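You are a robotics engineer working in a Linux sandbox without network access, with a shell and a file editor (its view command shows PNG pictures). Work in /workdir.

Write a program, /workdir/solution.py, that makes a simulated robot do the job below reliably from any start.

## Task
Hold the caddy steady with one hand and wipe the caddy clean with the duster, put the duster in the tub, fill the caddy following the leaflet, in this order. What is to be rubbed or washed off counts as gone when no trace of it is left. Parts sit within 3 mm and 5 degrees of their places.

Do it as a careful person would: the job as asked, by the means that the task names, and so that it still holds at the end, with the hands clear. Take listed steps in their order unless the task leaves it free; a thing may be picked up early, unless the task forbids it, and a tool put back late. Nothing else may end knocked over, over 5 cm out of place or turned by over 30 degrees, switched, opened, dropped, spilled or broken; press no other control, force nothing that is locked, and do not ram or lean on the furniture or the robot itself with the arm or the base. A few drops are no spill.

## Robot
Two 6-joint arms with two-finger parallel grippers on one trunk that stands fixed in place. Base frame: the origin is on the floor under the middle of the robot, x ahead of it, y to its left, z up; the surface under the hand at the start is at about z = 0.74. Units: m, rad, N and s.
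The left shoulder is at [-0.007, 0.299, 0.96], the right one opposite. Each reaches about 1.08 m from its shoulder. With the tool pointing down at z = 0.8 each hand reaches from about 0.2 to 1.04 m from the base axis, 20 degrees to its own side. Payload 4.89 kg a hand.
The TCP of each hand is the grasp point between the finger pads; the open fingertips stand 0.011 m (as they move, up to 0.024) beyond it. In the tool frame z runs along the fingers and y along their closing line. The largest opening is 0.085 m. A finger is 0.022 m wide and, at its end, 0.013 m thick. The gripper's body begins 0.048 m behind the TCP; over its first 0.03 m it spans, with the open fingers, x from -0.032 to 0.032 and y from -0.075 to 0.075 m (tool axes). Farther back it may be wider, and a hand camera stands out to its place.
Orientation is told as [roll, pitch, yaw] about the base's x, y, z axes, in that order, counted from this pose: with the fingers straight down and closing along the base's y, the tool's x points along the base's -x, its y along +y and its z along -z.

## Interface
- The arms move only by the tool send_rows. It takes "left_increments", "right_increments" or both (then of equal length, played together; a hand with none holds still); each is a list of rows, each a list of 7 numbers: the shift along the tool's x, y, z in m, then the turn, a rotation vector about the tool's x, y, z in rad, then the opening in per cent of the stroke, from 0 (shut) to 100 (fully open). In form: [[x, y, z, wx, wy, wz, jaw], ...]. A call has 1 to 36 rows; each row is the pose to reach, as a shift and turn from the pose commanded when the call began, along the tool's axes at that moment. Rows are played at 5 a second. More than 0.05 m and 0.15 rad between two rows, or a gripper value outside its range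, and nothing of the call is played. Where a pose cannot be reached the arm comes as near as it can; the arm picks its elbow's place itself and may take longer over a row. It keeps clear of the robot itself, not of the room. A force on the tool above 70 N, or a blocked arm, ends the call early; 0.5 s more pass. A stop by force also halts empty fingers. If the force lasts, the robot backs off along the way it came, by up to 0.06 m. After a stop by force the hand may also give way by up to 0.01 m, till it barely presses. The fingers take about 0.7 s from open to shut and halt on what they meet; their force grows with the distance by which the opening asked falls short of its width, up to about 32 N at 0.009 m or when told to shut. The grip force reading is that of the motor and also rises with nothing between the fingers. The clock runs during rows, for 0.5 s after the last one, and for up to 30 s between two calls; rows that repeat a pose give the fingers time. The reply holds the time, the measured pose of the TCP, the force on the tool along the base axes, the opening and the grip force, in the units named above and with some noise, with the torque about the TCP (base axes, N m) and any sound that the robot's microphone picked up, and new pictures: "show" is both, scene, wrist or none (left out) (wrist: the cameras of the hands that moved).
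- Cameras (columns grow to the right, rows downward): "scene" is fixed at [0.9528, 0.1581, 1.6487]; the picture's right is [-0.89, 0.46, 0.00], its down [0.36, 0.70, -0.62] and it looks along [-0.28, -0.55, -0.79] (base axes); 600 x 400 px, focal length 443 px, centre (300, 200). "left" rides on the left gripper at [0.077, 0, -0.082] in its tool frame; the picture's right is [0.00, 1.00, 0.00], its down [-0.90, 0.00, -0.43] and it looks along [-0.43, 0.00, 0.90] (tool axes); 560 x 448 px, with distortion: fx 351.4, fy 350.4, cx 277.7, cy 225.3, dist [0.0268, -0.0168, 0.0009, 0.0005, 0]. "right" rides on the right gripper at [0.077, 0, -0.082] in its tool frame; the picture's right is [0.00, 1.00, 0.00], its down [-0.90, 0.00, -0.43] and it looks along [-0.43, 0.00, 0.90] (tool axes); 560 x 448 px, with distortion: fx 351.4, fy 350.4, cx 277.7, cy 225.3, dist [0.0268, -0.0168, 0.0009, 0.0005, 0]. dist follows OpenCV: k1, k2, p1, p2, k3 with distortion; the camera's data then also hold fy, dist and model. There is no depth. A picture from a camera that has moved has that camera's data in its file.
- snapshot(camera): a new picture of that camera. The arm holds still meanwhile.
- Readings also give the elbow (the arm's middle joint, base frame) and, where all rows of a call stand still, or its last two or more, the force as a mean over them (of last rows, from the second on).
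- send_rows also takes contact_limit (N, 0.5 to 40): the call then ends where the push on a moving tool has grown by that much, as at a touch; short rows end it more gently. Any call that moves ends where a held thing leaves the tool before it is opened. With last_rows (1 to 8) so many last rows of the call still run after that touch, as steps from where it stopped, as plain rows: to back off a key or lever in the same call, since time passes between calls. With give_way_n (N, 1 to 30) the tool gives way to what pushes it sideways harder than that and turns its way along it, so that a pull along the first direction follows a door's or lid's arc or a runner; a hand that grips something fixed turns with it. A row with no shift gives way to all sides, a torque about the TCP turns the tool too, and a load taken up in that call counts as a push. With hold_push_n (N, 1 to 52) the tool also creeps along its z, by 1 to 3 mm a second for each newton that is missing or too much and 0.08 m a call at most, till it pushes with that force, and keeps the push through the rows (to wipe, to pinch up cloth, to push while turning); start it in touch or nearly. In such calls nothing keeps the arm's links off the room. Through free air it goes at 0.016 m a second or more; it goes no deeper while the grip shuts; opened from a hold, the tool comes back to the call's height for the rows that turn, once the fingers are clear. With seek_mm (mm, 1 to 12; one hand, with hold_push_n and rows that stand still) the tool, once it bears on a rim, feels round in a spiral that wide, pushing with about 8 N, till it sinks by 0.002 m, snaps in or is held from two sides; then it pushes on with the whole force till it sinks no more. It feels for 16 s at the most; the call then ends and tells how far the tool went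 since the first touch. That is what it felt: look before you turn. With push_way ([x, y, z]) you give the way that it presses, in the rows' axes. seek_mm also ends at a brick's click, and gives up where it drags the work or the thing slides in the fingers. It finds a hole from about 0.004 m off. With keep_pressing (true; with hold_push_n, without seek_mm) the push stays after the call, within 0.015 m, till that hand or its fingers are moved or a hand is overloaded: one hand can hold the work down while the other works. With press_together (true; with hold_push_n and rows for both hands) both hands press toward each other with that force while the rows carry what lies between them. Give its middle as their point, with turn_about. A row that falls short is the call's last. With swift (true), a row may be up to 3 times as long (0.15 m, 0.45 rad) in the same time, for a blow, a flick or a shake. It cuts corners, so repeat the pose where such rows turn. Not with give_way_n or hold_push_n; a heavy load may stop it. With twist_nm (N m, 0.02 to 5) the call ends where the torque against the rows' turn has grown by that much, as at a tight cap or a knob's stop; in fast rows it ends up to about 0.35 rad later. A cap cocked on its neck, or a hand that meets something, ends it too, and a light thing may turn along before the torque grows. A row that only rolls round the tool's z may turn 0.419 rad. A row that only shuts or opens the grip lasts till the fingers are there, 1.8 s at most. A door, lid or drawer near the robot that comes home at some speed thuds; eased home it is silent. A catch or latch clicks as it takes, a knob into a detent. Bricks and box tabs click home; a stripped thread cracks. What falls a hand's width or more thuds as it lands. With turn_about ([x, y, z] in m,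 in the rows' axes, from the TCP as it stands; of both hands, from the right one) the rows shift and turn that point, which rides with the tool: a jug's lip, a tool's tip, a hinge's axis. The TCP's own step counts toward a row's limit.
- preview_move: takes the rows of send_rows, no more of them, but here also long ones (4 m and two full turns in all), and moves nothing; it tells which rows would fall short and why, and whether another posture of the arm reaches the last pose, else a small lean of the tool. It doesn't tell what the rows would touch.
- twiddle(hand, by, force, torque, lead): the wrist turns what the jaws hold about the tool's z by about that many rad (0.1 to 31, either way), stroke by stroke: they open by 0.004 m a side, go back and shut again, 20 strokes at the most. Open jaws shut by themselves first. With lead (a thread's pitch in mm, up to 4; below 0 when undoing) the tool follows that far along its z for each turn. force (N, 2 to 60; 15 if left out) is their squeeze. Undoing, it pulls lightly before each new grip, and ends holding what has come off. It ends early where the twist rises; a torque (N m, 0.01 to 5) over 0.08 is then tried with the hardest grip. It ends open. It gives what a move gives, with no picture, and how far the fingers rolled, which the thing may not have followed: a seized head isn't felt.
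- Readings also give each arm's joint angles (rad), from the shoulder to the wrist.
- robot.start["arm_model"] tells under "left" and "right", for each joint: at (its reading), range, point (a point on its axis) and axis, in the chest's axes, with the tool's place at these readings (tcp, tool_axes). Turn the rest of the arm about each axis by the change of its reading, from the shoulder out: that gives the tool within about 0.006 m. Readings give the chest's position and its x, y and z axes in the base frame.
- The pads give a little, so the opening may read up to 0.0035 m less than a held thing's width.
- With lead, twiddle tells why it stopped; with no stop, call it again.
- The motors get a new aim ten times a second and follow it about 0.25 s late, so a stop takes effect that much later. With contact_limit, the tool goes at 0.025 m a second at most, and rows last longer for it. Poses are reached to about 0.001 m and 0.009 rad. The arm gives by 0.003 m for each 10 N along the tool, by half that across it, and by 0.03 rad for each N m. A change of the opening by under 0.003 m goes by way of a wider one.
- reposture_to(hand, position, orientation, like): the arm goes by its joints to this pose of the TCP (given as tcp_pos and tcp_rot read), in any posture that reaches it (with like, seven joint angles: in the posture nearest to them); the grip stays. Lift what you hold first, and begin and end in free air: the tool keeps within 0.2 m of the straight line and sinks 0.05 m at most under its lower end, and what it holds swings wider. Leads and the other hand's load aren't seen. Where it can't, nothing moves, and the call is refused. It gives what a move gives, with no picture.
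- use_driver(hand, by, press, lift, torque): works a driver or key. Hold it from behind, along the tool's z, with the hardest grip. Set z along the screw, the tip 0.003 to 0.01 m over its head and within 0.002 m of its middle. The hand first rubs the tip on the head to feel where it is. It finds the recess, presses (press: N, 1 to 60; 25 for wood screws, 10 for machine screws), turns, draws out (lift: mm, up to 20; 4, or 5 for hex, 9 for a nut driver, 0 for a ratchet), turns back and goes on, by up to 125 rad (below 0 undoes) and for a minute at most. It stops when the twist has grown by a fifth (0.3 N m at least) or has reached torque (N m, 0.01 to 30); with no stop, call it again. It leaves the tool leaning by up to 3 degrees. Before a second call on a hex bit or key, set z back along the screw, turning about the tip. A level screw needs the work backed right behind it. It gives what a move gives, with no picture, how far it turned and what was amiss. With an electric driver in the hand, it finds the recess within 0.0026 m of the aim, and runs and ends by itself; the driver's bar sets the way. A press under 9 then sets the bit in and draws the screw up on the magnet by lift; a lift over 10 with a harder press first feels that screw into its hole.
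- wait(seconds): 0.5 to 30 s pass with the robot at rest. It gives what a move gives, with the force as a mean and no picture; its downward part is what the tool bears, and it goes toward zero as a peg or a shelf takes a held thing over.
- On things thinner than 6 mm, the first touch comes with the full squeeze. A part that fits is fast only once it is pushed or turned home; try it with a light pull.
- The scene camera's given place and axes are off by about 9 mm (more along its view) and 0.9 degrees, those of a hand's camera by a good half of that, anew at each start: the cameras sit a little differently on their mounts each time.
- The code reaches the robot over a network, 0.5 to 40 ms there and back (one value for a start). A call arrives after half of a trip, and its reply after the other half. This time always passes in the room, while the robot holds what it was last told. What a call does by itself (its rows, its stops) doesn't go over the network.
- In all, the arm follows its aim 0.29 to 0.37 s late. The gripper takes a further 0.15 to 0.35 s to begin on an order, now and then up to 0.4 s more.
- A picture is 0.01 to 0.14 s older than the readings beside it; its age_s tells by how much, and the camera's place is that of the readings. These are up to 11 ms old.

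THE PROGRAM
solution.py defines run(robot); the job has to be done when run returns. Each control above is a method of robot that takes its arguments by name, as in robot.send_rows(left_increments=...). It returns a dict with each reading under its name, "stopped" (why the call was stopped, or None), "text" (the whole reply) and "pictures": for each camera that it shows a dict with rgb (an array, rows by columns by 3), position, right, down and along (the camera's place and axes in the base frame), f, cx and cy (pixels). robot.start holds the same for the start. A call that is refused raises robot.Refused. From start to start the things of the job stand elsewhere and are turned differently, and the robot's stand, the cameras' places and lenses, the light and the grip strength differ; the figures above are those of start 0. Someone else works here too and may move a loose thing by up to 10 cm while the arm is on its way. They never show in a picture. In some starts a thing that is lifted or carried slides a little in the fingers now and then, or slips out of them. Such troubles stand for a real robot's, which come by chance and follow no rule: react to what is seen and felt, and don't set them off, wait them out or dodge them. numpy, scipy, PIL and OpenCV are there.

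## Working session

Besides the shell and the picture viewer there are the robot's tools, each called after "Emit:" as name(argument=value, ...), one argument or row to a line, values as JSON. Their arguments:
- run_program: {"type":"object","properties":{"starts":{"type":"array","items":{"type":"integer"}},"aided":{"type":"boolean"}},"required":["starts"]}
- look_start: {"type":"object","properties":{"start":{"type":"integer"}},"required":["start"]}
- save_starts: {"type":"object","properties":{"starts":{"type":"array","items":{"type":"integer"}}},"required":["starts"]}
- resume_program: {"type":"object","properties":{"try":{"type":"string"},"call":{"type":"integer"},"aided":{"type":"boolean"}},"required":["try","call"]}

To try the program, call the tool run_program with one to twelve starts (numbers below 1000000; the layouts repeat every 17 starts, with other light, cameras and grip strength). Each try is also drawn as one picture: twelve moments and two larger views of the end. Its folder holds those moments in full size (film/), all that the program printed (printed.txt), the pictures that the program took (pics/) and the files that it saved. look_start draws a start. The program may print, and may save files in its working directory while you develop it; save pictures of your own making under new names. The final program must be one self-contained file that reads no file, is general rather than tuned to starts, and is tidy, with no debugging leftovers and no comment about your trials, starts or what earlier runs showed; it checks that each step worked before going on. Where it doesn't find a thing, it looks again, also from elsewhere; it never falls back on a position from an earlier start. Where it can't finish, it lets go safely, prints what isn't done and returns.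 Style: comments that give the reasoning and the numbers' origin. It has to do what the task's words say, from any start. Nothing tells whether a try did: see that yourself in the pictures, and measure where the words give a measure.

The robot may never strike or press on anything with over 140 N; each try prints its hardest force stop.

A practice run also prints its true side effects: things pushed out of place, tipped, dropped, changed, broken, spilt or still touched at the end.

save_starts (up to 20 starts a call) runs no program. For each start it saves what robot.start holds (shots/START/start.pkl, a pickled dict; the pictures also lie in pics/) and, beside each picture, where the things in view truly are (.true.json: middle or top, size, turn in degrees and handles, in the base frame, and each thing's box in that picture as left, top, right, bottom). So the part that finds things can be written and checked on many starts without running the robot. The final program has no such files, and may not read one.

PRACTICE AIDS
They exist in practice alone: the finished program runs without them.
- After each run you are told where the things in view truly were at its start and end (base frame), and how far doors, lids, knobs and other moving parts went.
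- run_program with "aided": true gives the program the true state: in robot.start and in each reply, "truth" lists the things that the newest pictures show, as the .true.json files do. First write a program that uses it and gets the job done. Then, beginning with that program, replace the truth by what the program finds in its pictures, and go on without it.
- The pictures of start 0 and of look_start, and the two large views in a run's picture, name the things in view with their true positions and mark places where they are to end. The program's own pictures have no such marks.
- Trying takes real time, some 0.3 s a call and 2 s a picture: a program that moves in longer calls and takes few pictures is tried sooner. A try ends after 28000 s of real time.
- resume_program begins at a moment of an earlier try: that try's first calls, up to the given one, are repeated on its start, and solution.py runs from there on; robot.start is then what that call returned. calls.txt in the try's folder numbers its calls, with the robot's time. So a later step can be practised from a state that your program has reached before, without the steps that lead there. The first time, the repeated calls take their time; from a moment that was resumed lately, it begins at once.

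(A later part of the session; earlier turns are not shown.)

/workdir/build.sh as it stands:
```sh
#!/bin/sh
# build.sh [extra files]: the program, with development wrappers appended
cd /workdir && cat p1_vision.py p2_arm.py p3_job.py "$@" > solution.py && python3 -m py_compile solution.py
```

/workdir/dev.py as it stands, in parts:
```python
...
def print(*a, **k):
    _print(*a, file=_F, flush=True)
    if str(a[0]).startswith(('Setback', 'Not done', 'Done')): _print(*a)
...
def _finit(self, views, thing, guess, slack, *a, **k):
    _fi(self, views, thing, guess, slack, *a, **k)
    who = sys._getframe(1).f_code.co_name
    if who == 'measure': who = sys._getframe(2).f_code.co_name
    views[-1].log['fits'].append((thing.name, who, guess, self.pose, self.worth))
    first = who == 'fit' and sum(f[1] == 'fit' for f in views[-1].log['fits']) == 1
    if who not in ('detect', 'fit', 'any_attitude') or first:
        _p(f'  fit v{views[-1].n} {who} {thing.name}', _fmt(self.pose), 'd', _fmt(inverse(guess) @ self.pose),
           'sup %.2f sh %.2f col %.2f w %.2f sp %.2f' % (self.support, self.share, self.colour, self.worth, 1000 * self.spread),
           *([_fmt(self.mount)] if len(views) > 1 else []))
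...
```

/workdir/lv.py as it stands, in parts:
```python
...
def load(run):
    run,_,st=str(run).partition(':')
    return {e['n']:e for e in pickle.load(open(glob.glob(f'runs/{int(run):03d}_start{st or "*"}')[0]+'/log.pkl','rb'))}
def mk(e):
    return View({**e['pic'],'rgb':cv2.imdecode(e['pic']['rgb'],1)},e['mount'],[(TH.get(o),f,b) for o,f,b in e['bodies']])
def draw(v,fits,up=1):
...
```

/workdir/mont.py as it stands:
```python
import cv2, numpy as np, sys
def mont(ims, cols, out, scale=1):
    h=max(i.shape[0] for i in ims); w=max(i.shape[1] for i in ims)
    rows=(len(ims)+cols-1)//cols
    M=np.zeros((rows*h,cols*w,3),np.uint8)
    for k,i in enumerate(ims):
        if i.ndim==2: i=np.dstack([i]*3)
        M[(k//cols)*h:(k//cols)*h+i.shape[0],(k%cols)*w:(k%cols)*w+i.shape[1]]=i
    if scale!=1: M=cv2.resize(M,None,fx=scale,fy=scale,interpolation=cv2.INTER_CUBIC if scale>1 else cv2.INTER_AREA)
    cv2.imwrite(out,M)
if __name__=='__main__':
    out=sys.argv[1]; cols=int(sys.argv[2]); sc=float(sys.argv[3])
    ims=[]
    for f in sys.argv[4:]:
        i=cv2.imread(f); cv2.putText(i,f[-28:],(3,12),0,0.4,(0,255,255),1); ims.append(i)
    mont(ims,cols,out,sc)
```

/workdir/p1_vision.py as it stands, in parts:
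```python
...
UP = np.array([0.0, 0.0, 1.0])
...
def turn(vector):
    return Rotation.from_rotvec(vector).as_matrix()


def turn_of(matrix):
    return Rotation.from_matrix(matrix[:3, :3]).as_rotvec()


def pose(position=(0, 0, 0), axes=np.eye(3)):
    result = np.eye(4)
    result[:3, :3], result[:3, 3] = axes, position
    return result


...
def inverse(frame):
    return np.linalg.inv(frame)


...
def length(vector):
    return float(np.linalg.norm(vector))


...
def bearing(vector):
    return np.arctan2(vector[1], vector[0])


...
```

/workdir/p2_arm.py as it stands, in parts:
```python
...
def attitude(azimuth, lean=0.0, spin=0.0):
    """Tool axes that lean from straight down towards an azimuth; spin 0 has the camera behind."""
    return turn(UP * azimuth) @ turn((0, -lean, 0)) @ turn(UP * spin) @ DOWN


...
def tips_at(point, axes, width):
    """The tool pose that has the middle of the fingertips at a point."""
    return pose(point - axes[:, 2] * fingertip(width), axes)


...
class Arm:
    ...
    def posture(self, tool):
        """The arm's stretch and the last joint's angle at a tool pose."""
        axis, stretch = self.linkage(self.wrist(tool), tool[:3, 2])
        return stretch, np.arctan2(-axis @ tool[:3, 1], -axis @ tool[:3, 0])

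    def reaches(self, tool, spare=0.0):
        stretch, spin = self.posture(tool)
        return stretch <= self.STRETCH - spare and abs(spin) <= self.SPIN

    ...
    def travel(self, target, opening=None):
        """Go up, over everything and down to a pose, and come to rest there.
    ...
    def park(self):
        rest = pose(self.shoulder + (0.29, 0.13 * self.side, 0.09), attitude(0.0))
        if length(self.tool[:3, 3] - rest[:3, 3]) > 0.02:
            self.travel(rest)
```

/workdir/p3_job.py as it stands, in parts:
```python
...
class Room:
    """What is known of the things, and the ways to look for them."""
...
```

```bash
cd /workdir && f(){ grep -v "sight v\|confirm\|truth [a-z]* [a-z]* off" | cut -c1-215; }; echo S2; grep -A14 DROP runs/019_start2/log.txt | f; echo S3; grep -B6 -A2 "out of reach" runs/019_start3/log.txt | f; echo S4; grep -A26 "DROP green" runs/019_start4/log.txt | f; echo S16;  grep -A34 "DROP green" runs/019_start16/log.txt | f
```

```text
S2
[ 144.2  202s c62] DROP divider 4 20
[ 144.2  205s c63]   reply send_rows None ['heard']
Setback: the divider slipped out of the left hand
[ 148.1  206s c64] locate caddy
[ 151.8  210s c66]   fit v21 recognise caddy (741.1 252.3 740.0 | 0.0 0.0 -12.9) d (0.1 0.1 0.0 | 0.0 0.0 -0.0) sup 0.81 sh 0.95 col 1.00 w 0.81 sp 0.09
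[ 151.8  210s c66]   fit v21 stayed caddy (741.1 252.3 740.0 | 0.0 0.0 -12.9) d (0.0 -0.0 0.0 | 0.0 0.0 -0.0) sup 0.92 sh 0.95 col 1.00 w 0.92 sp 0.08
[ 151.8  210s c66] locate divider
[ 154.6  214s c68]   fit v22 recognise divider (880.9 88.0 863.1 | -0.5 3.3 21.4) d (1.7 -0.4 0.1 | 0.0 0.0 -0.5) sup 0.11 sh 1.00 col 0.00 w 0.04 sp 1.04
[ 154.6  214s c68]   fit v22 recognise divider (880.8 88.0 863.3 | -0.5 3.3 21.4) d (1.6 -0.4 0.2 | 0.0 0.0 -0.5) sup 0.11 sh 1.00 col 0.00 w 0.04 sp 4.87
[ 157.8  219s c70]   fit v23 recognise divider (930.2 22.5 745.0 | 0.0 0.0 6.0) d (-0.5 0.7 0.0 | 0.0 0.0 -0.9) sup 1.00 sh 0.78 col 1.00 w 1.00 sp 0.22
Setback: no hand can take the divider where it is
[ 157.8  230s c70] locate caddy
S3
[ 183.4  254s c86]   check divider True [-0.  -0.  -0.7]
[ 183.4  254s c86] locate tissue pack
[ 195.7  265s c90]   fit v24 recognise tissue pack (776.4 -34.4 745.0 | 0.0 0.0 0.0) d (0.3 -0.1 0.0 | 0.0 0.0 -0.1) sup 0.73 sh 1.00 col 1.00 w 0.73 sp 0.16
[ 195.7  268s c90]   plan left w50 lean 0>0 tip [ 0.  0. 50.] to (779.4 259.9 743.5 | 0.0 0.0 -1.7) True
[ 195.7  268s c90] take tissue pack left 
Setback: the right arm was stopped: out of reach
[ 203.4  273s c91] locate caddy
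S4
[ 443.0  575s c217] DROP green pot 7 22
[ 444.0  580s c219]   reply send_rows None ['heard']
Setback: the green pot slipped out of the left hand
[ 447.9  582s c220] locate caddy
[ 451.3  587s c222]   fit v52 recognise caddy (758.0 242.3 740.0 | 0.0 0.0 6.7) d (0.1 -0.4 0.0 | 0.0 0.0 0.0) sup 0.92 sh 0.49 col 1.00 w 0.92 sp 0.12
[ 451.3  587s c222]   fit v52 stayed caddy (758.0 242.4 740.0 | 0.0 0.0 6.7) d (-0.0 0.0 0.0 | 0.0 0.0 0.0) sup 1.00 sh 0.49 col 1.00 w 1.00 sp 0.11
[ 451.3  587s c222] locate green pot
[ 454.2  592s c224]   fit v53 recognise green pot (803.1 78.7 863.7 | 0.9 -0.0 0.6) d (-3.4 6.8 -0.1 | -0.0 -0.0 -0.0) sup 0.00 sh 1.00 col 0.00 w 0.00 sp 0.72
[ 454.2  592s c224]   fit v53 recognise green pot (803.5 78.6 863.3 | 0.9 -0.0 0.6) d (-3.1 6.6 -0.5 | -0.0 -0.0 -0.0) sup 0.00 sh 1.00 col 0.00 w 0.00 sp 4.89
[ 478.2  625s c234]   fit v57 refine green pot (743.9 20.4 771.3 | 92.2 51.9 -32.2) d (-2.0 1.2 0.6 | 1.0 0.9 5.0) sup 0.85 sh 1.00 col 1.00 w 0.85 sp 0.28 (0.0 0.0 0.0 | 0.0 0.0 0.0)
[ 478.2  625s c234]   fit v57 refine green pot (743.9 20.4 771.4 | 92.5 54.8 -32.0) d (-0.1 0.1 -0.0 | 0.1 0.1 -2.9) sup 0.85 sh 1.00 col 0.99 w 0.85 sp 0.28 (0.0 0.0 0.0 | 0.0 0.0 0.0)
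[ 478.2  625s c234]   fit v57 refine green pot (690.3 -59.0 770.0 | 89.3 -51.6 146.5) d (1.2 0.1 -1.4 | -0.5 0.1 -5.3) sup 0.72 sh 1.00 col 0.98 w 0.72 sp 0.27 (0.0 0.0 0.0 | 0.0 0.0 0.0)
[ 478.2  626s c234]   fit v57 refine green pot (690.3 -59.0 769.9 | 89.0 -53.8 146.8) d (-0.0 -0.1 -0.0 | -0.1 0.1 2.2) sup 0.73 sh 1.00 col 0.98 w 0.73 sp 0.27 (0.0 0.0 0.0 | 0.0 0.0 0.0)
[ 478.2  626s c234]   fit v57 refine green pot (743.9 20.4 771.3 | -91.5 -30.0 146.8) d (0.9 -2.3 -0.2 | -1.7 -0.8 5.0) sup 0.86 sh 1.00 col 1.00 w 0.86 sp 0.28 (0.0 0.0 0.0 | 0.0 0.0 0.0)
[ 478.2  626s c234]   fit v57 refine green pot (743.9 20.4 771.4 | -91.5 -27.8 146.8) d (0.0 -0.0 0.0 | 0.0 -0.0 2.2) sup 0.86 sh 1.00 col 1.00 w 0.86 sp 0.28 (0.0 0.0 0.0 | 0.0 0.0 0.0)
[ 478.2  626s c234]   fit v57 refine green pot (690.3 -59.0 769.9 | -89.4 29.8 -33.7) d (0.2 -0.1 -0.6 | 1.0 -0.3 -5.2) sup 0.72 sh 1.00 col 0.99 w 0.72 sp 0.27 (0.0 0.0 0.0 | 0.0 0.0 0.0)
[ 478.2  626s c234]   fit v57 refine green pot (690.3 -59.0 770.0 | -89.4 27.6 -33.8) d (-0.0 -0.0 -0.0 | -0.0 -0.0 -2.2) sup 0.71 sh 1.00 col 0.98 w 0.71 sp 0.27 (0.0 0.0 0.0 | 0.0 0.0 0.0)
[ 478.2  626s c234]   fit v57 refine green pot (743.9 20.4 771.4 | -92.3 51.8 144.2) d (0.4 2.2 -0.5 | 1.6 -0.0 -5.2) sup 0.86 sh 1.00 col 1.00 w 0.86 sp 0.28 (0.0 0.0 0.0 | 0.0 0.0 0.0)
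[ 478.2  627s c234]   fit v57 refine green pot (743.9 20.4 771.4 | -92.3 54.1 144.2) d (0.1 0.0 0.0 | 0.0 -0.1 2.3) sup 0.86 sh 1.00 col 1.00 w 0.86 sp 0.28 (0.0 0.0 0.0 | 0.0 0.0 0.0)
[ 478.2  627s c234]   fit v57 refine green pot (690.3 -59.0 769.8 | -89.0 -51.6 -34.9) d (0.4 -0.9 -0.3 | -2.1 -0.6 5.4) sup 0.73 sh 1.00 col 0.98 w 0.73 sp 0.27 (0.0 0.0 0.0 | 0.0 0.0 0.0)
[ 478.2  627s c234]   fit v57 refine green pot (690.3 -59.0 769.9 | -89.1 -53.7 -34.8) d (0.1 -0.0 -0.0 | -0.0 -0.1 -2.1) sup 0.73 sh 1.00 col 0.98 w 0.73 sp 0.27 (0.0 0.0 0.0 | 0.0 0.0 0.0)
[ 478.2  627s c234]   fit v57 refine green pot (743.9 20.4 771.4 | 91.5 -6.6 -34.2) d (-0.2 1.9 -0.4 | 1.9 0.9 -5.2) sup 0.85 sh 1.00 col 1.00 w 0.85 sp 0.28 (0.0 0.0 0.0 | 0.0 0.0 0.0)
[ 478.2  627s c234]   fit v57 refine green pot (743.9 20.4 771.4 | 91.3 -8.9 -34.1) d (-0.1 -0.1 0.0 | -0.1 0.1 2.3) sup 0.84 sh 1.00 col 1.00 w 0.84 sp 0.28 (0.0 0.0 0.0 | 0.0 0.0 0.0)
S16
[ 447.1  637s c223] DROP green pot 1 23
Setback: the green pot slipped out of the right hand
[ 450.4  641s c225] locate caddy
[ 454.1  647s c227]   fit v56 recognise caddy (686.6 -335.0 740.0 | 0.0 0.0 -54.6) d (-0.2 0.1 0.0 | 0.0 0.0 0.1) sup 0.84 sh 0.48 col 0.98 w 0.84 sp 0.10
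[ 454.1  648s c227]   fit v56 stayed caddy (686.6 -335.0 740.0 | 0.0 0.0 -54.7) d (0.0 -0.0 0.0 | 0.0 0.0 -0.0) sup 0.93 sh 0.48 col 0.98 w 0.93 sp 0.10
[ 454.1  648s c227] locate green pot
[ 458.1  653s c229]   fit v57 recognise green pot (557.3 -692.6 862.4 | -0.1 0.1 -44.0) d (0.0 -0.0 0.0 | 0.0 0.0 -0.0) sup 0.00 sh 1.00 col 0.00 w 0.00 sp 10.00
[ 458.1  653s c229]   fit v57 recognise green pot (557.3 -692.6 862.4 | -0.1 0.1 -44.0) d (0.0 -0.0 0.0 | 0.0 0.0 -0.0) sup 0.00 sh 1.00 col 0.00 w 0.00 sp 10.00
[ 474.9  680s c238]   fit v61 refine green pot (495.0 -699.8 778.0 | 95.5 15.8 -132.3) d (0.2 2.1 -0.4 | 1.0 -0.0 -3.1) sup 0.81 sh 1.00 col 0.94 w 0.81 sp 0.30 (0.0 0.0 0.0 | 0.0 0.0 0.0)
[ 474.9  681s c238]   fit v61 refine green pot (495.0 -699.8 778.1 | 95.6 19.3 -132.0) d (-0.0 0.0 0.0 | 0.0 0.0 -3.5) sup 0.81 sh 1.00 col 0.92 w 0.81 sp 0.30 (0.0 0.0 0.0 | 0.0 0.0 0.0)
[ 474.9  681s c238]   fit v61 refine green pot (425.5 -633.9 771.9 | 88.4 -6.5 46.9) d (-0.0 3.2 -0.6 | 2.7 -0.1 -6.3) sup 0.81 sh 1.00 col 0.81 w 0.81 sp 0.29 (0.0 0.0 0.0 | 0.0 0.0 0.0)
[ 474.9  681s c238]   fit v61 refine green pot (425.5 -633.9 771.9 | 88.3 -12.9 47.1) d (-0.0 -0.0 -0.0 | -0.1 0.0 6.4) sup 0.81 sh 1.00 col 0.80 w 0.81 sp 0.29 (0.0 0.0 0.0 | 0.0 0.0 0.0)
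[ 474.9  681s c238]   fit v61 refine green pot (425.5 -633.9 772.0 | -88.3 -17.8 -133.8) d (1.3 -1.7 0.0 | -0.6 0.0 4.4) sup 0.82 sh 1.00 col 0.80 w 0.82 sp 0.30 (0.0 0.0 0.0 | 0.0 0.0 0.0)
[ 474.9  681s c238]   fit v61 refine green pot (425.5 -633.9 771.9 | -88.3 -11.4 -133.6) d (-0.0 0.1 -0.0 | 0.1 -0.0 6.4) sup 0.80 sh 1.00 col 0.80 w 0.80 sp 0.29 (0.0 0.0 0.0 | 0.0 0.0 0.0)
[ 474.9  681s c238]   fit v61 refine green pot (495.0 -699.8 777.9 | -95.9 28.3 43.4) d (-2.9 -3.5 -1.0 | -2.4 2.2 6.1) sup 0.81 sh 1.00 col 0.94 w 0.81 sp 0.30 (0.0 0.0 0.0 | 0.0 0.0 0.0)
[ 474.9  682s c238]   fit v61 refine green pot (495.0 -699.8 778.1 | -95.8 24.7 43.7) d (-0.1 -0.2 -0.0 | -0.1 0.0 -3.6) sup 0.82 sh 1.00 col 0.92 w 0.82 sp 0.30 (0.0 0.0 0.0 | 0.0 0.0 0.0)
[ 474.9  682s c238]   fit v61 refine green pot (425.5 -633.9 771.9 | -67.7 85.8 -111.0) d (-3.2 -1.5 -0.5 | 0.3 2.4 6.3) sup 0.81 sh 1.00 col 0.80 w 0.81 sp 0.29 (0.0 0.0 0.0 | 0.0 0.0 0.0)
[ 474.9  682s c238]   fit v61 refine green pot (425.5 -633.9 772.0 | 57.3 87.1 14.1) d (-0.0 -0.0 0.0 | -0.0 0.0 6.3) sup 0.81 sh 1.00 col 0.79 w 0.81 sp 0.29 (0.0 0.0 0.0 | 0.0 0.0 0.0)
[ 474.9  682s c238]   fit v61 refine green pot (495.0 -699.8 777.9 | -108.0 -72.8 63.4) d (2.3 -2.6 -0.5 | -1.4 -0.9 6.3) sup 0.80 sh 1.00 col 0.92 w 0.80 sp 0.30 (0.0 0.0 0.0 | 0.0 0.0 0.0)
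[ 474.9  682s c238]   fit v61 refine green pot (495.0 -699.8 778.1 | -112.7 -76.1 68.2) d (0.2 -0.0 -0.0 | 0.0 -0.1 -3.6) sup 0.82 sh 1.00 col 0.93 w 0.82 sp 0.30 (0.0 0.0 0.0 | 0.0 0.0 0.0)
[ 474.9  683s c238]   fit v61 refine green pot (425.5 -633.8 772.1 | 86.6 64.2 43.6) d (-2.4 0.3 -0.3 | 0.5 0.5 3.7) sup 0.83 sh 1.00 col 0.78 w 0.83 sp 0.29 (0.0 0.0 0.0 | 0.0 0.0 0.0)
[ 474.9  683s c238]   fit v61 refine green pot (425.5 -633.9 772.0 | 87.1 57.8 44.3) d (0.1 -0.1 -0.0 | -0.1 -0.0 6.4) sup 0.83 sh 1.00 col 0.78 w 0.83 sp 0.30 (0.0 0.0 0.0 | 0.0 0.0 0.0)
[ 474.9  683s c238]   fit v61 refine green pot (495.0 -699.8 777.8 | 108.4 -73.2 -151.5) d (4.7 0.4 -0.6 | 0.1 -3.2 6.2) sup 0.80 sh 1.00 col 0.93 w 0.80 sp 0.30 (0.0 0.0 0.0 | 0.0 0.0 0.0)
[ 474.9  683s c238]   fit v61 refine green pot (495.0 -699.8 778.1 | 105.4 -69.7 -148.3) d (0.2 0.1 -0.0 | 0.0 -0.1 -3.6) sup 0.81 sh 1.00 col 0.93 w 0.81 sp 0.30 (0.0 0.0 0.0 | 0.0 0.0 0.0)
[ 474.9  683s c238]   fit v61 refine green pot (425.5 -633.9 772.0 | -88.3 -23.2 -133.9) d (2.3 -0.8 -1.4 | 0.1 -1.0 -6.3) sup 0.82 sh 1.00 col 0.81 w 0.82 sp 0.30 (0.0 0.0 0.0 | 0.0 0.0 0.0)
[ 474.9  683s c238]   fit v61 refine green pot (425.5 -633.9 772.0 | -88.2 -29.5 -134.1) d (0.0 -0.0 -0.0 | 0.0 -0.0 -6.4) sup 0.82 sh 1.00 col 0.80 w 0.82 sp 0.29 (0.0 0.0 0.0 | 0.0 0.0 0.0)
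[ 474.9  684s c238]   fit v61 refine green pot (495.0 -699.8 778.0 | -95.4 13.5 44.9) d (-2.0 -4.1 0.5 | -3.5 0.4 -3.2) sup 0.82 sh 1.00 col 0.95 w 0.82 sp 0.30 (0.0 0.0 0.0 | 0.0 0.0 0.0)
[ 474.9  684s c238]   fit v61 refine green pot (495.0 -699.8 778.1 | -95.4 10.0 45.2) d (-0.0 -0.1 -0.0 | -0.1 -0.0 -3.5) sup 0.81 sh 1.00 col 0.91 w 0.81 sp 0.30 (0.0 0.0 0.0 | 0.0 0.0 0.0)
[ 474.9  684s c238]   fit v61 refine green pot (495.0 -699.8 777.9 | 98.6 -52.5 -140.7) d (4.2 1.7 -0.5 | 1.4 -3.8 -6.3) sup 0.82 sh 1.00 col 0.92 w 0.82 sp 0.30 (0.0 0.0 0.0 | 0.0 0.0 0.0)
[ 474.9  684s c238]   fit v61 refine green pot (495.0 -699.8 778.1 | 98.0 -49.0 -139.9) d (0.1 0.1 -0.0 | 0.0 -0.0 -3.6) sup 0.82 sh 1.00 col 0.93 w 0.82 sp 0.30 (0.0 0.0 0.0 | 0.0 0.0 0.0)
[ 474.9  684s c238]   fit v61 refine green pot (425.5 -633.8 772.1 | 86.9 62.0 44.0) d (-0.5 1.1 -0.4 | 0.5 -0.4 -2.9) sup 0.84 sh 1.00 col 0.78 w 0.84 sp 0.29 (0.0 0.0 0.0 | 0.0 0.0 0.0)
```

```bash
cd /workdir && sed -i "s/not in ('detect', 'fit', 'any_attitude')/not in ('detect', 'fit', 'refine')/" dev.py; f(){ grep -v " refine \|sight v\|confirm\|truth [a-z]* [a-z]* off\|caddy" | cut -c1-200; }; echo S4; grep -A70 "DROP green" runs/019_start4/log.txt | f | sed -n '6,22p'; echo S16;  grep -A90 "DROP green" runs/019_start16/log.txt | f | sed -n '6,30p'; echo; grep -h "sound\|heard" runs/019_start2/log.txt | head -3
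```

```text
S4
[ 454.2  592s c224]   fit v53 recognise green pot (803.5 78.6 863.3 | 0.9 -0.0 0.6) d (-3.1 6.6 -0.5 | -0.0 -0.0 -0.0) sup 0.00 sh 1.00 col 0.00 w 0.00 sp 4.89
[ 478.2  630s c234] STUDY 55 green pot [ 0.713 -0.023  0.77 ] (array([ 0.717, -0.019,  0.77 ]), array([-0.56, -0.83, -0.02]), np.float64(0.86)) [([0.714, -0.022, 0.77], 90)]
[ 478.2  630s c234]   plan left w51 lean 45>46 tip [-6.  0. 82.] to (718.9 312.5 743.5 | 0.0 0.0 6.7) True
[ 478.2  630s c234] take green pot left 
[ 501.3  653s c239]   fit v58 recognise green pot (742.4 22.5 771.4 | 180.0 -88.7 -123.0) d (-0.0 2.4 -0.9 | 0.9 0.0 -0.0) sup 0.27 sh 1.00 col 0.58 w 0.27 sp 0.57
[ 501.3  654s c239]   fit v58 recognise green pot (741.8 22.3 771.9 | -180.0 -88.7 -122.8) d (0.5 2.8 -0.4 | 1.1 0.0 -0.0) sup 0.46 sh 1.00 col 0.57 w 0.45 sp 0.51
[ 501.3  654s c239]   fit v58 stayed green pot (742.6 22.4 771.4 | -180.0 -88.7 -123.2) d (-0.0 2.1 -0.9 | 0.8 0.0 -0.0) sup 0.56 sh 1.00 col 0.59 w 0.55 sp 0.45
Setback: the green pot is not where it was
[ 508.9  663s c242] locate green pot
[ 518.3  672s c245]   fit v60 recognise green pot (744.0 21.3 771.4 | 180.0 -88.7 -123.7) d (-0.0 0.4 -0.8 | 0.3 0.0 -0.0) sup 0.49 sh 1.00 col 0.47 w 0.43 sp 0.16
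[ 518.3  672s c245]   fit v60 recognise green pot (744.6 22.0 767.9 | -180.0 -88.7 -123.5) d (-3.5 0.2 -1.6 | 0.4 0.0 -0.0) sup 0.67 sh 1.00 col 0.48 w 0.59 sp 0.67
[ 518.3  672s c245]   fit v60 stayed green pot (744.0 20.7 771.4 | -180.0 -88.7 -123.9) d (-0.0 0.0 -0.3 | 0.1 0.0 -0.0) sup 0.73 sh 1.00 col 0.36 w 0.55 sp 0.14
[ 518.3  673s c245]   plan left w51 lean 45>46 tip [-6.  0. 82.] to (718.9 312.3 743.5 | 0.0 0.0 6.7) True
[ 518.3  673s c245] take green pot left 
[ 533.3  688s c249]   fit v61 recognise green pot (742.6 22.4 771.4 | -180.0 -88.7 -123.2) d (-0.0 2.2 -0.7 | 0.6 0.0 -0.0) sup 0.00 sh 1.00 col 0.61 w 0.00 sp 0.58
[ 533.3  688s c249]   fit v61 recognise green pot (741.9 22.7 772.2 | 180.0 -88.7 -122.8) d (0.8 2.9 -0.5 | 1.1 0.0 -0.0) sup 0.37 sh 1.00 col 0.57 w 0.36 sp 0.56
[ 533.3  688s c249]   fit v61 stayed green pot (742.5 22.2 771.4 | -180.0 -88.7 -123.2) d (-0.0 2.1 -0.5 | 0.6 0.0 -0.0) sup 0.36 sh 1.00 col 0.61 w 0.36 sp 0.47
S16
[ 474.9  685s c238] STUDY 59 green pot [ 0.46  -0.667  0.77 ] (array([ 0.461, -0.667,  0.774]), array([-0.72,  0.69, -0.09]), np.float64(0.81)) [([0.457, -0.663, 0.773], 93)]
[ 474.9  686s c238]   plan right w51 lean 48>47 tip [-6.  0. 83.] to (729.4 -267.2 743.5 | 0.0 0.0 -54.7) True
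[ 474.9  686s c238] take green pot right 
[ 474.9  698s c239]   reply send_rows None ['right hand out of reach, approached as f']
Setback: the right arm refused a move: row 1 steps farther than a row can; nothing moved
[ 493.3  704s c241] locate green pot
[ 497.4  709s c243]   fit v63 recognise green pot (494.6 -698.9 778.1 | 180.0 -84.7 136.4) d (0.1 0.3 0.9 | 0.2 0.0 -0.0) sup 0.36 sh 1.00 col 0.19 w 0.21 sp 0.22
[ 497.4  709s c243]   fit v63 recognise green pot (496.3 -700.2 774.8 | 180.0 -84.7 136.4) d (-3.3 0.6 -0.9 | 0.2 0.0 -0.0) sup 0.42 sh 1.00 col 0.63 w 0.42 sp 1.26
[ 497.4  709s c243]   fit v63 stayed green pot (494.5 -699.3 778.1 | 180.0 -84.7 136.1) d (0.1 -0.0 0.7 | -0.1 0.0 0.0) sup 0.73 sh 1.00 col 0.23 w 0.46 sp 0.16
[ 497.4  710s c243]   plan right w51 lean 48>47 tip [-6.  0. 83.] to (729.4 -267.3 743.5 | 0.0 0.0 -54.7) True
[ 497.4  710s c243] take green pot right 
[ 497.4  714s c244]   reply send_rows None ['right hand out of reach, approached as f']
Setback: the right arm was stopped: out of reach
[ 505.6  719s c246] locate green pot
[ 509.6  725s c248]   fit v65 recognise green pot (494.4 -699.0 778.1 | 180.0 -84.7 136.2) d (0.0 0.2 0.3 | 0.1 0.0 -0.0) sup 0.53 sh 1.00 col 0.26 w 0.35 sp 0.23
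[ 509.6  725s c248]   fit v65 recognise green pot (496.1 -700.3 775.0 | 180.0 -84.7 136.2) d (-3.2 0.4 -1.5 | 0.1 0.0 -0.0) sup 0.63 sh 1.00 col 0.64 w 0.63 sp 1.23
[ 509.6  726s c248]   plan right w51 lean 48>47 tip [-6.  0. 83.] to (729.3 -267.4 743.5 | 0.0 0.0 -54.7) True
[ 509.6  726s c248] take green pot right 
[ 509.6  729s c249]   reply send_rows None ['right hand out of reach, approached as f']
Setback: the right arm was stopped: out of reach
[ 518.1  735s c251] locate green pot
[ 522.1  740s c253]   fit v67 recognise green pot (496.0 -700.2 775.0 | 180.0 -84.7 136.2) d (0.0 -0.0 0.1 | -0.0 0.0 0.0) sup 0.37 sh 1.00 col 0.64 w 0.37 sp 0.21
[ 522.1  740s c253]   fit v67 recognise green pot (495.9 -700.1 775.3 | 180.0 -84.7 136.2) d (0.3 -0.1 0.2 | -0.1 0.0 0.0) sup 0.37 sh 1.00 col 0.64 w 0.37 sp 1.20
[ 522.1  740s c253]   fit v67 stayed green pot (495.8 -700.0 775.0 | 180.0 -84.7 136.3) d (0.0 -0.0 0.4 | 0.1 0.0 -0.0) sup 0.89 sh 1.00 col 0.61 w 0.89 sp 0.16
[ 522.1  741s c253]   plan right w51 lean 48>47 tip [-6.  0. 83.] to (729.4 -267.3 743.5 | 0.0 0.0 -54.7) True

[ 144.2  205s c63]   reply send_rows None ['heard']
```

```bash
cd /workdir && python3 - <<'EOF'
exec(open('/workdir/lv.py').read().split("if __name__")[0])
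ims=[]
for run,ns in (('19:4',[58,60]),('19:16',[63]),('19:2',[23])):
    L=load(run)
    for n in ns:
        e=L[n]; f=e['fits'][-1]
        ims.append(draw(mk(e),[(f[0],f[3],(0,0,255))]))
mont(ims,4,'my/a.png',0.8)
EOF
grep -n "c239\|c238\|c244" runs/019_start16/calls.txt | head; sed -n '238,241p;244,245p' runs/019_start16/calls.txt | cut -c1-400; sed -n '90,92p' runs/019_start3/calls.txt | cut -c1-300;  grep -n "reply" runs/019_start*/log.txt | grep -v "contact\|touch\|heard\|push" | cut -c1-200 | head -20
```

```text
238 475.0 s snapshot
239 488.7 s send_rows
240 493.3 s send_rows
241 493.3 s snapshot
244 501.5 s send_rows
245 505.6 s send_rows
90 195.7 s snapshot
91 203.4 s send_rows
92 207.8 s send_rows
runs/019_start1/log.txt:120:[ 234.7  310s c106]   reply send_rows stopped in row 9 (left hand): the force on the tool changed by as much as was asked; the commanded pose now li []
runs/019_start16/log.txt:86:[ 170.3  249s c77]   reply send_rows stopped in row 5 (right hand): the force on the tool changed by as much as was asked; the commanded pose now l []
runs/019_start16/log.txt:88:[ 172.9  252s c79]   reply send_rows stopped in row 5 (right hand): the force on the tool changed by as much as was asked; the commanded pose now l []
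runs/019_start16/log.txt:90:[ 178.5  260s c84]   reply send_rows stopped in row 6 (right hand): the force on the tool changed by as much as was asked; the commanded pose now l []
runs/019_start16/log.txt:185:[ 325.5  455s c163]   reply send_rows stopped in row 8 (right hand): the held thing left the tool; the commanded pose is now the measured one []
runs/019_start16/log.txt:302:[ 474.9  698s c239]   reply send_rows None ['right hand out of reach, approached as f']
runs/019_start16/log.txt:315:[ 497.4  714s c244]   reply send_rows None ['right hand out of reach, approached as f']
runs/019_start16/log.txt:327:[ 509.6  729s c249]   reply send_rows None ['right hand out of reach, approached as f']
runs/019_start16/log.txt:340:[ 522.1  745s c254]   reply send_rows None ['right hand out of reach, approached as f']
runs/019_start16/log.txt:352:[ 534.6  761s c259]   reply send_rows None ['right hand out of reach, approached as f']
runs/019_start3/log.txt:83:[ 163.8  232s c73]   reply send_rows stopped in row 4 (left hand): the force on the tool changed by as much as was asked; the commanded pose now li []
runs/019_start3/log.txt:85:[ 168.9  239s c78]   reply send_rows stopped in row 5 (left hand): the force on the tool changed by as much as was asked; the commanded pose now li []
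runs/019_start4/log.txt:86:[ 164.1  231s c79]   reply send_rows stopped in row 7 (left hand): the force on the tool changed by as much as was asked; the commanded pose now li []
runs/019_start4/log.txt:143:[ 276.7  364s c130]   reply send_rows stopped in row 3 (left hand): the force on the tool changed by as much as was asked; the commanded pose now li []
runs/019_start4/log.txt:145:[ 280.2  369s c133]   reply send_rows stopped in row 3 (left hand): the force on the tool changed by as much as was asked; the commanded pose now li []
runs/019_start4/log.txt:147:[ 283.4  373s c136]   reply send_rows stopped in row 3 (left hand): the force on the tool changed by as much as was asked; the commanded pose now li []
runs/019_start5/log.txt:120:[ 230.7  314s c103]   reply send_rows stopped in row 9 (left hand): the force on the tool changed by as much as was asked; the commanded pose now li []
runs/019_start6/log.txt:231:[ 429.9  566s c190]   reply send_rows stopped in row 2 (left hand): the force on the tool changed by as much as was asked; the commanded pose now li []
runs/019_start9/log.txt:108:[ 182.6  264s c78]   reply send_rows stopped in row 6 (right hand): the force on the tool changed by as much as was asked; the commanded pose now l []
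runs/019_start9/log.txt:110:[ 185.5  267s c80]   reply send_rows stopped in row 5 (right hand): the force on the tool changed by as much as was asked; the commanded pose now l []
```

View /workdir/my/a.png

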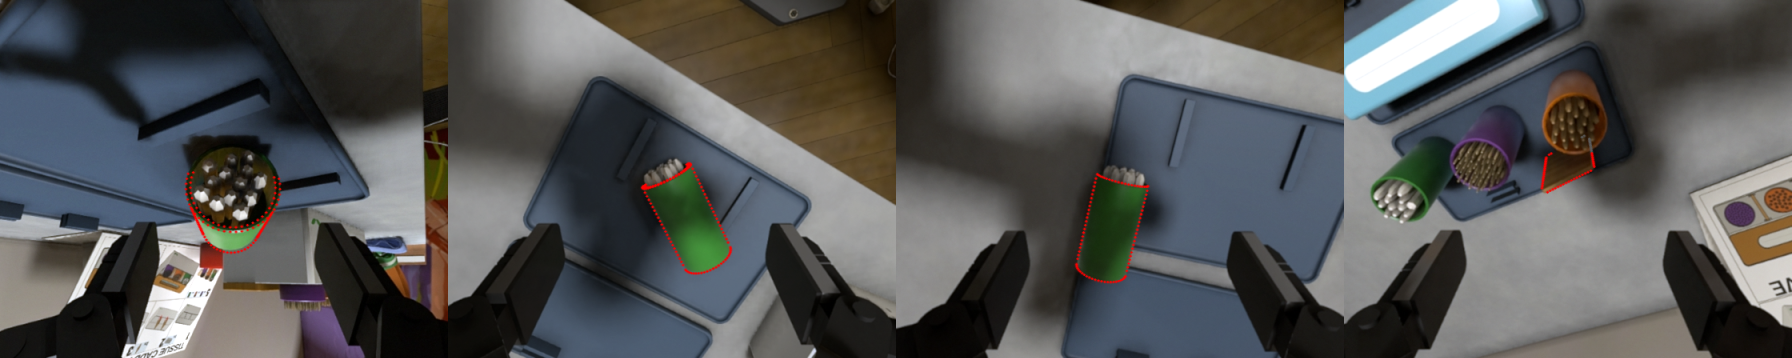

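```bash
cd /workdir && cat > probe.py <<'EOF'

def run(robot):
    room = Room(robot); arm = room.arms[1]
    np.set_printoptions(precision=4, suppress=True)
    top = np.array([-0.72, 0.69, -0.09]); top /= length(top)
    c = np.array([0.461, -0.667, 0.774]) + 0.035 * top
    for spin in (0, np.pi):
      for lean in (0.84, 0.6):
        tool = tips_at(c, attitude(bearing(-top), lean, spin), 0.051) @ pose((0, 0, -0.055))
        print('posture', arm.posture(tool), arm.reaches(tool))
        rows = []
        arm.move = lambda *poses, **k: rows.extend(poses)
        arm.travel(tool)
        rows = rows[::2] + rows[-1:]
        moves = [inverse(arm.aim) @ r for r in rows]
        r = robot.preview_move(right_increments=[[*m[:3, 3].tolist(), *turn_of(m).tolist(), 100.0] for m in moves])
        print(len(rows), {k: v for k, v in r.items() if k != 'text'})
        print(r['text'][:700])
EOF
./build.sh probe.py
```

```text
(no output)
```

Emit:
resume_program(
  try="019_start16",
  call=238,
  aided=true,
)

```text
start 16: the program ran to its end; ended at 477 s after 4 calls; force stops 0; side effects: none; picture: runs/020_start16/film.png
truly, at the start (base frame, m): caddy middle [0.687, -0.334, 0.781], turned -144.0 degrees; duster middle [0.883, -0.141, 0.747]; duster tub top [0.978, -0.329, 0.744], turned -134.0 degrees; pocket divider middle [0.691, -0.679, 0.783], turned -134.0 degrees; pocket divider middle [0.631, -0.741, 0.783], turned -134.0 degrees; tissue pack middle [0.527, -0.579, 0.778], turned -132.0 degrees; slotted lid middle [0.46, -0.518, 0.76], turned -132.0 degrees; sugar pot middle [0.545, -0.72, 0.797], turned -134.0 degrees; stirrer pot middle [0.668, -0.594, 0.797], turned -134.0 degrees; toothpick pot middle [0.606, -0.657, 0.797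], turned -134.0 degrees
truly, at the end (base frame, m): caddy middle [0.686, -0.334, 0.781], turned -145.0 degrees; duster middle [0.883, -0.141, 0.747]; duster tub top [0.978, -0.329, 0.744], turned -134.0 degrees; pocket divider middle [0.699, -0.288, 0.782], turned -55.0 degrees; pocket divider middle [0.639, -0.332, 0.782], turned -54.0 degrees; tissue pack middle [0.706, -0.359, 0.777], turned -145.0 degrees; slotted lid middle [0.705, -0.36, 0.823], turned -145.0 degrees; sugar pot middle [0.545, -0.72, 0.797], turned -134.0 degrees; stirrer pot middle [0.668, -0.594, 0.797], turned -134.0 degrees; toothpick pot middle [0.61, -0.657, 0.797], turned -138.0 degrees; tissue tray middle [0.492, -0.548, 0.746], turned -132.0 degrees; pot tray middle [0.627, -0.676, 0.75], turned -134.0 degrees
nd would fall short: row 9, 10, 11, 12 (row 9: the arm would meet the robot's body; short by 0.019 m and 0.192 rad; another posture of the arm reaches the last pose)
posture (0.1471602995025149, np.float64(-3.020812469240046)) False
12 {'stopped': None, 'right hand would fall short': "row 10, 11, 12 (row 10: the arm would meet the robot's body; short by 0.03 m and 0.087 rad; no clear posture reaches the last pose from here; it does with the tool turned by [-0.017, -0.244, 0.105] rad about the base axes)", 'truth': [{'name': 'caddy', 'centre': [0.686, -0.334, 0.781], 'size': [0.224, 0.125, 0.082], 'yaw': -145.0, 'tilt': 0, 'foot_top_z': [0.74, 0.822]}, {'name': 'duster', 'centre': [0.883, -0.141, 0.747], 'corners': [[1.008, -0.158, 0.745], [0.877, -0.026, 0.747], [0.766, -0.136, 0.753], [0.903, -0.263, 0.741]], 'top_z': 0.767}, {'name': 'duster tub', 'top': [0.978, -0.329, 0.744], 'size': [0.214, 0.134], 'yaw': -134.0}, {'name': 'pocket divider', 'centre': [0.699, -0.288, 0.782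], 'size': [0.057, 0.005, 0.076], 'yaw': -55.0, 'tilt': 0, 'foot_top_z': [0.744, 0.82]}, {'name': 'pocket divider', 'centre': [0.639, -0.332, 0.782], 'size': [0.057, 0.005, 0.076], 'yaw': -54.0, 'tilt': 0, 'foot_top_z': [0.744, 0.82]}, {'name': 'tissue pack', 'centre': [0.706, -0.359, 0.777], 'size': [0.196, 0.051, 0.066], 'yaw': -145.0, 'tilt': 0, 'foot_top_z': [0.744, 0.81]}, {'name': 'slotted lid', 'centre': [0.705, -0.36, 0.823], 'size': [0.224, 0.06, 0.015], 'yaw': -145.0, 'tilt': 0, 'foot_top_z': [0.816, 0.831]}, {'name': 'sugar pot', 'centre': [0.545, -0.72, 0.797], 'size': [0.051, 0.051, 0.105], 'yaw': -134.0, 'tilt': 0, 'foot_top_z': [0.745, 0.85]}, {'name': 'stirrer pot', 'centre': [0.668, -0.594, 0.797], 'size': [0.051, 0.051, 0.105], 'yaw': -134.0, 'tilt': 0, 'foot_top_z': [0.745, 0.85]}, {'name': 'toothpick pot', 'centre': [0.61, -0.657, 0.797], 'size': [0.051, 0.051, 0.105], 'yaw': -138.0, 'tilt': 0, 'foot_top_z': [0.745, 0.85]}, {'name': 'tissue tray', 'centre': [0.492, -0.548, 0.746], 'size': [0.26, 0.18, 0.013], 'yaw': -132.0, 'tilt': 0, 'foot_top_z': [0.74, 0.753]}, {'name': 'pot tray', 'centre': [0.627, -0.676, 0.75], 'size': [0.26, 0.14, 0.021], 'yaw': -134.0, 'tilt': 0, 'foot_top_z': [0.74, 0.761]}], 'pictures': {}}
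right hand would fall short: row 10, 11, 12 (row 10: the arm would meet the robot's body; short by 0.03 m and 0.087 rad; no clear posture reaches the last pose from here; it does with the tool turned by [-0.017, -0.244, 0.105] rad about the base axes)
```

```bash
cd /workdir && cat > probe.py <<'EOF'

def run(robot):
    room = Room(robot); arm = room.arms[1]
    np.set_printoptions(precision=4, suppress=True)
    sr = robot.send_rows
    class R:
        Refused = robot.Refused
        def send_rows(self, **k):
            before = arm.aim; r = sr(**k); m = k['right_increments'][-1]
            room.readings.update(r)
            e = inverse(before @ pose(m[:3], turn(m[3:6]))) @ arm.tool
            print('batch', len(k['right_increments']), r['t'], (1000 * e[:3, 3]).round(1), turn_of(e), [x for x in r if x not in robot.start])
            return r
    arm.robot = R()
    try: arm.park()
    except Setback as e: print(e)
    arm.park()
    print('park stretch', arm.posture(arm.tool))
    for az in (0.9, 0.0, -0.9):
      out = []
      for lean, z in ((0, 0.76), (0.45, 0.76), (0.86, 0.76), (0.86, 0.88), (0.3, 1.0)):
        for swerve in (0, 0.8, -0.8) if lean > 0.8 else (0,):
          tools = [tips_at(arm.shoulder * (1, 1, 0) + turn(UP * az) @ (r, 0, z), attitude(az + swerve, lean), 0.051) for r in np.arange(0.76, 0.25, -0.02)]
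          moves = [inverse(arm.aim) @ r for r in tools]
          r = robot.preview_move(right_increments=[[*m[:3, 3].tolist(), *turn_of(m).tolist(), 100.0] for m in moves])
          t = r.get('right hand would fall short')
          if t:
              k = int(t.split()[1].strip(',')) - 1
              out.append('%.2f/%.1f: r%.2f s%.2f %s' % (lean, swerve, 0.76 - 0.02 * k, arm.posture(tools[k])[0], t.split(': ')[1][:30].split()[-1]))
      print(az, ' | '.join(out))
EOF
./build.sh probe.py
```

```text
(no output)
```

Emit:
resume_program(
  try="019_start3",
  call=90,
  aided=true,
)

```text
start 3: the program ran to its end; ended at 198 s after 28 calls; force stops 0; side effects: none; picture: runs/021_start3/film.png
truly, at the start (base frame, m): caddy middle [0.748, 0.259, 0.781], turned -92.0 degrees; duster middle [0.724, 0.524, 0.747]; duster tub top [0.91, 0.463, 0.744], turned -89.0 degrees; pocket divider middle [0.962, 0.016, 0.783], turned -92.0 degrees; pocket divider middle [0.958, -0.07, 0.783], turned -92.0 degrees; tissue pack middle [0.777, -0.035, 0.778], turned -90.0 degrees; slotted lid middle [0.686, -0.035, 0.76], turned -90.0 degrees; sugar pot middle [0.881, -0.112, 0.797], turned -92.0 degrees; stirrer pot middle [0.888, 0.064, 0.797], turned -92.0 degrees; toothpick pot middle [0.884, -0.024, 0.797], turned -92.0 degrees; tissue tray middle [0.73, -0.035, 0.746], turned -90.0 degrees; tub middle [0.91, 0.463, 0.767], turned -89.0 degrees; tea towel middle [0.754, 0.812, 0.758]
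truly, at the end (base frame, m): caddy middle [0.748, 0.26, 0.781], turned -92.0 degrees; duster middle [0.724, 0.524, 0.747]; duster tub top [0.91, 0.463, 0.744], turned -89.0 degrees; pocket divider middle [0.719, 0.298, 0.782], turned -2.0 degrees; pocket divider middle [0.717, 0.225, 0.782], turned -2.0 degrees; tissue pack middle [0.777, -0.035, 0.778], turned -90.0 degrees; slotted lid middle [0.686, -0.035, 0.76], turned -90.0 degrees; sugar pot middle [0.881, -0.112, 0.797], turned -92.0 degrees; stirrer pot middle [0.888, 0.064, 0.797], turned -92.0 degrees; toothpick pot middle [0.884, -0.024, 0.797], turned -92.0 degrees
batch 22 197.1 [-5.1  2.   2.4] [-0.003  0.002  0.   ] ['left_mean force', 'right_mean force', "right joints allow a turn about the tool's z of"]
park stretch (0.38237267341772213, np.float64(0.8393677068684681))
0.9 0.00/0.0: r0.28 s0.16 robot's | 0.45/0.0: r0.38 s0.14 robot's | 0.86/0.0: r0.52 s0.24 robot's | 0.86/0.8: r0.38 s0.15 robot's | 0.86/-0.8: r0.42 s0.23 robot's | 0.86/0.0: r0.46 s0.15 robot's | 0.86/0.8: r0.30 s0.17 robot's | 0.86/-0.8: r0.36 s0.15 robot's
0.0 0.00/0.0: r0.28 s0.16 robot's | 0.45/0.0: r0.40 s0.16 robot's | 0.86/0.0: r0.46 s0.18 robot's | 0.86/0.8: r0.38 s0.15 robot's | 0.86/-0.8: r0.36 s0.17 robot's | 0.86/0.0: r0.46 s0.15 robot's | 0.86/0.8: r0.30 s0.17 robot's | 0.86/-0.8: r0.36 s0.15 robot's
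-0.9 0.00/0.0: r0.28 s0.16 robot's | 0.45/0.0: r0.38 s0.14 robot's | 0.86/0.0: r0.46 s0.18 robot's | 0.86/0.8: r0.38 s0.15 robot's | 0.86/-0.8: r0.36 s0.17 robot's | 0.86/0.0: r0.46 s0.15 robot's | 0.86/0.8: r0.30 s0.17 robot's | 0.86/-0.8: r0.36 s0.15 robot's
```

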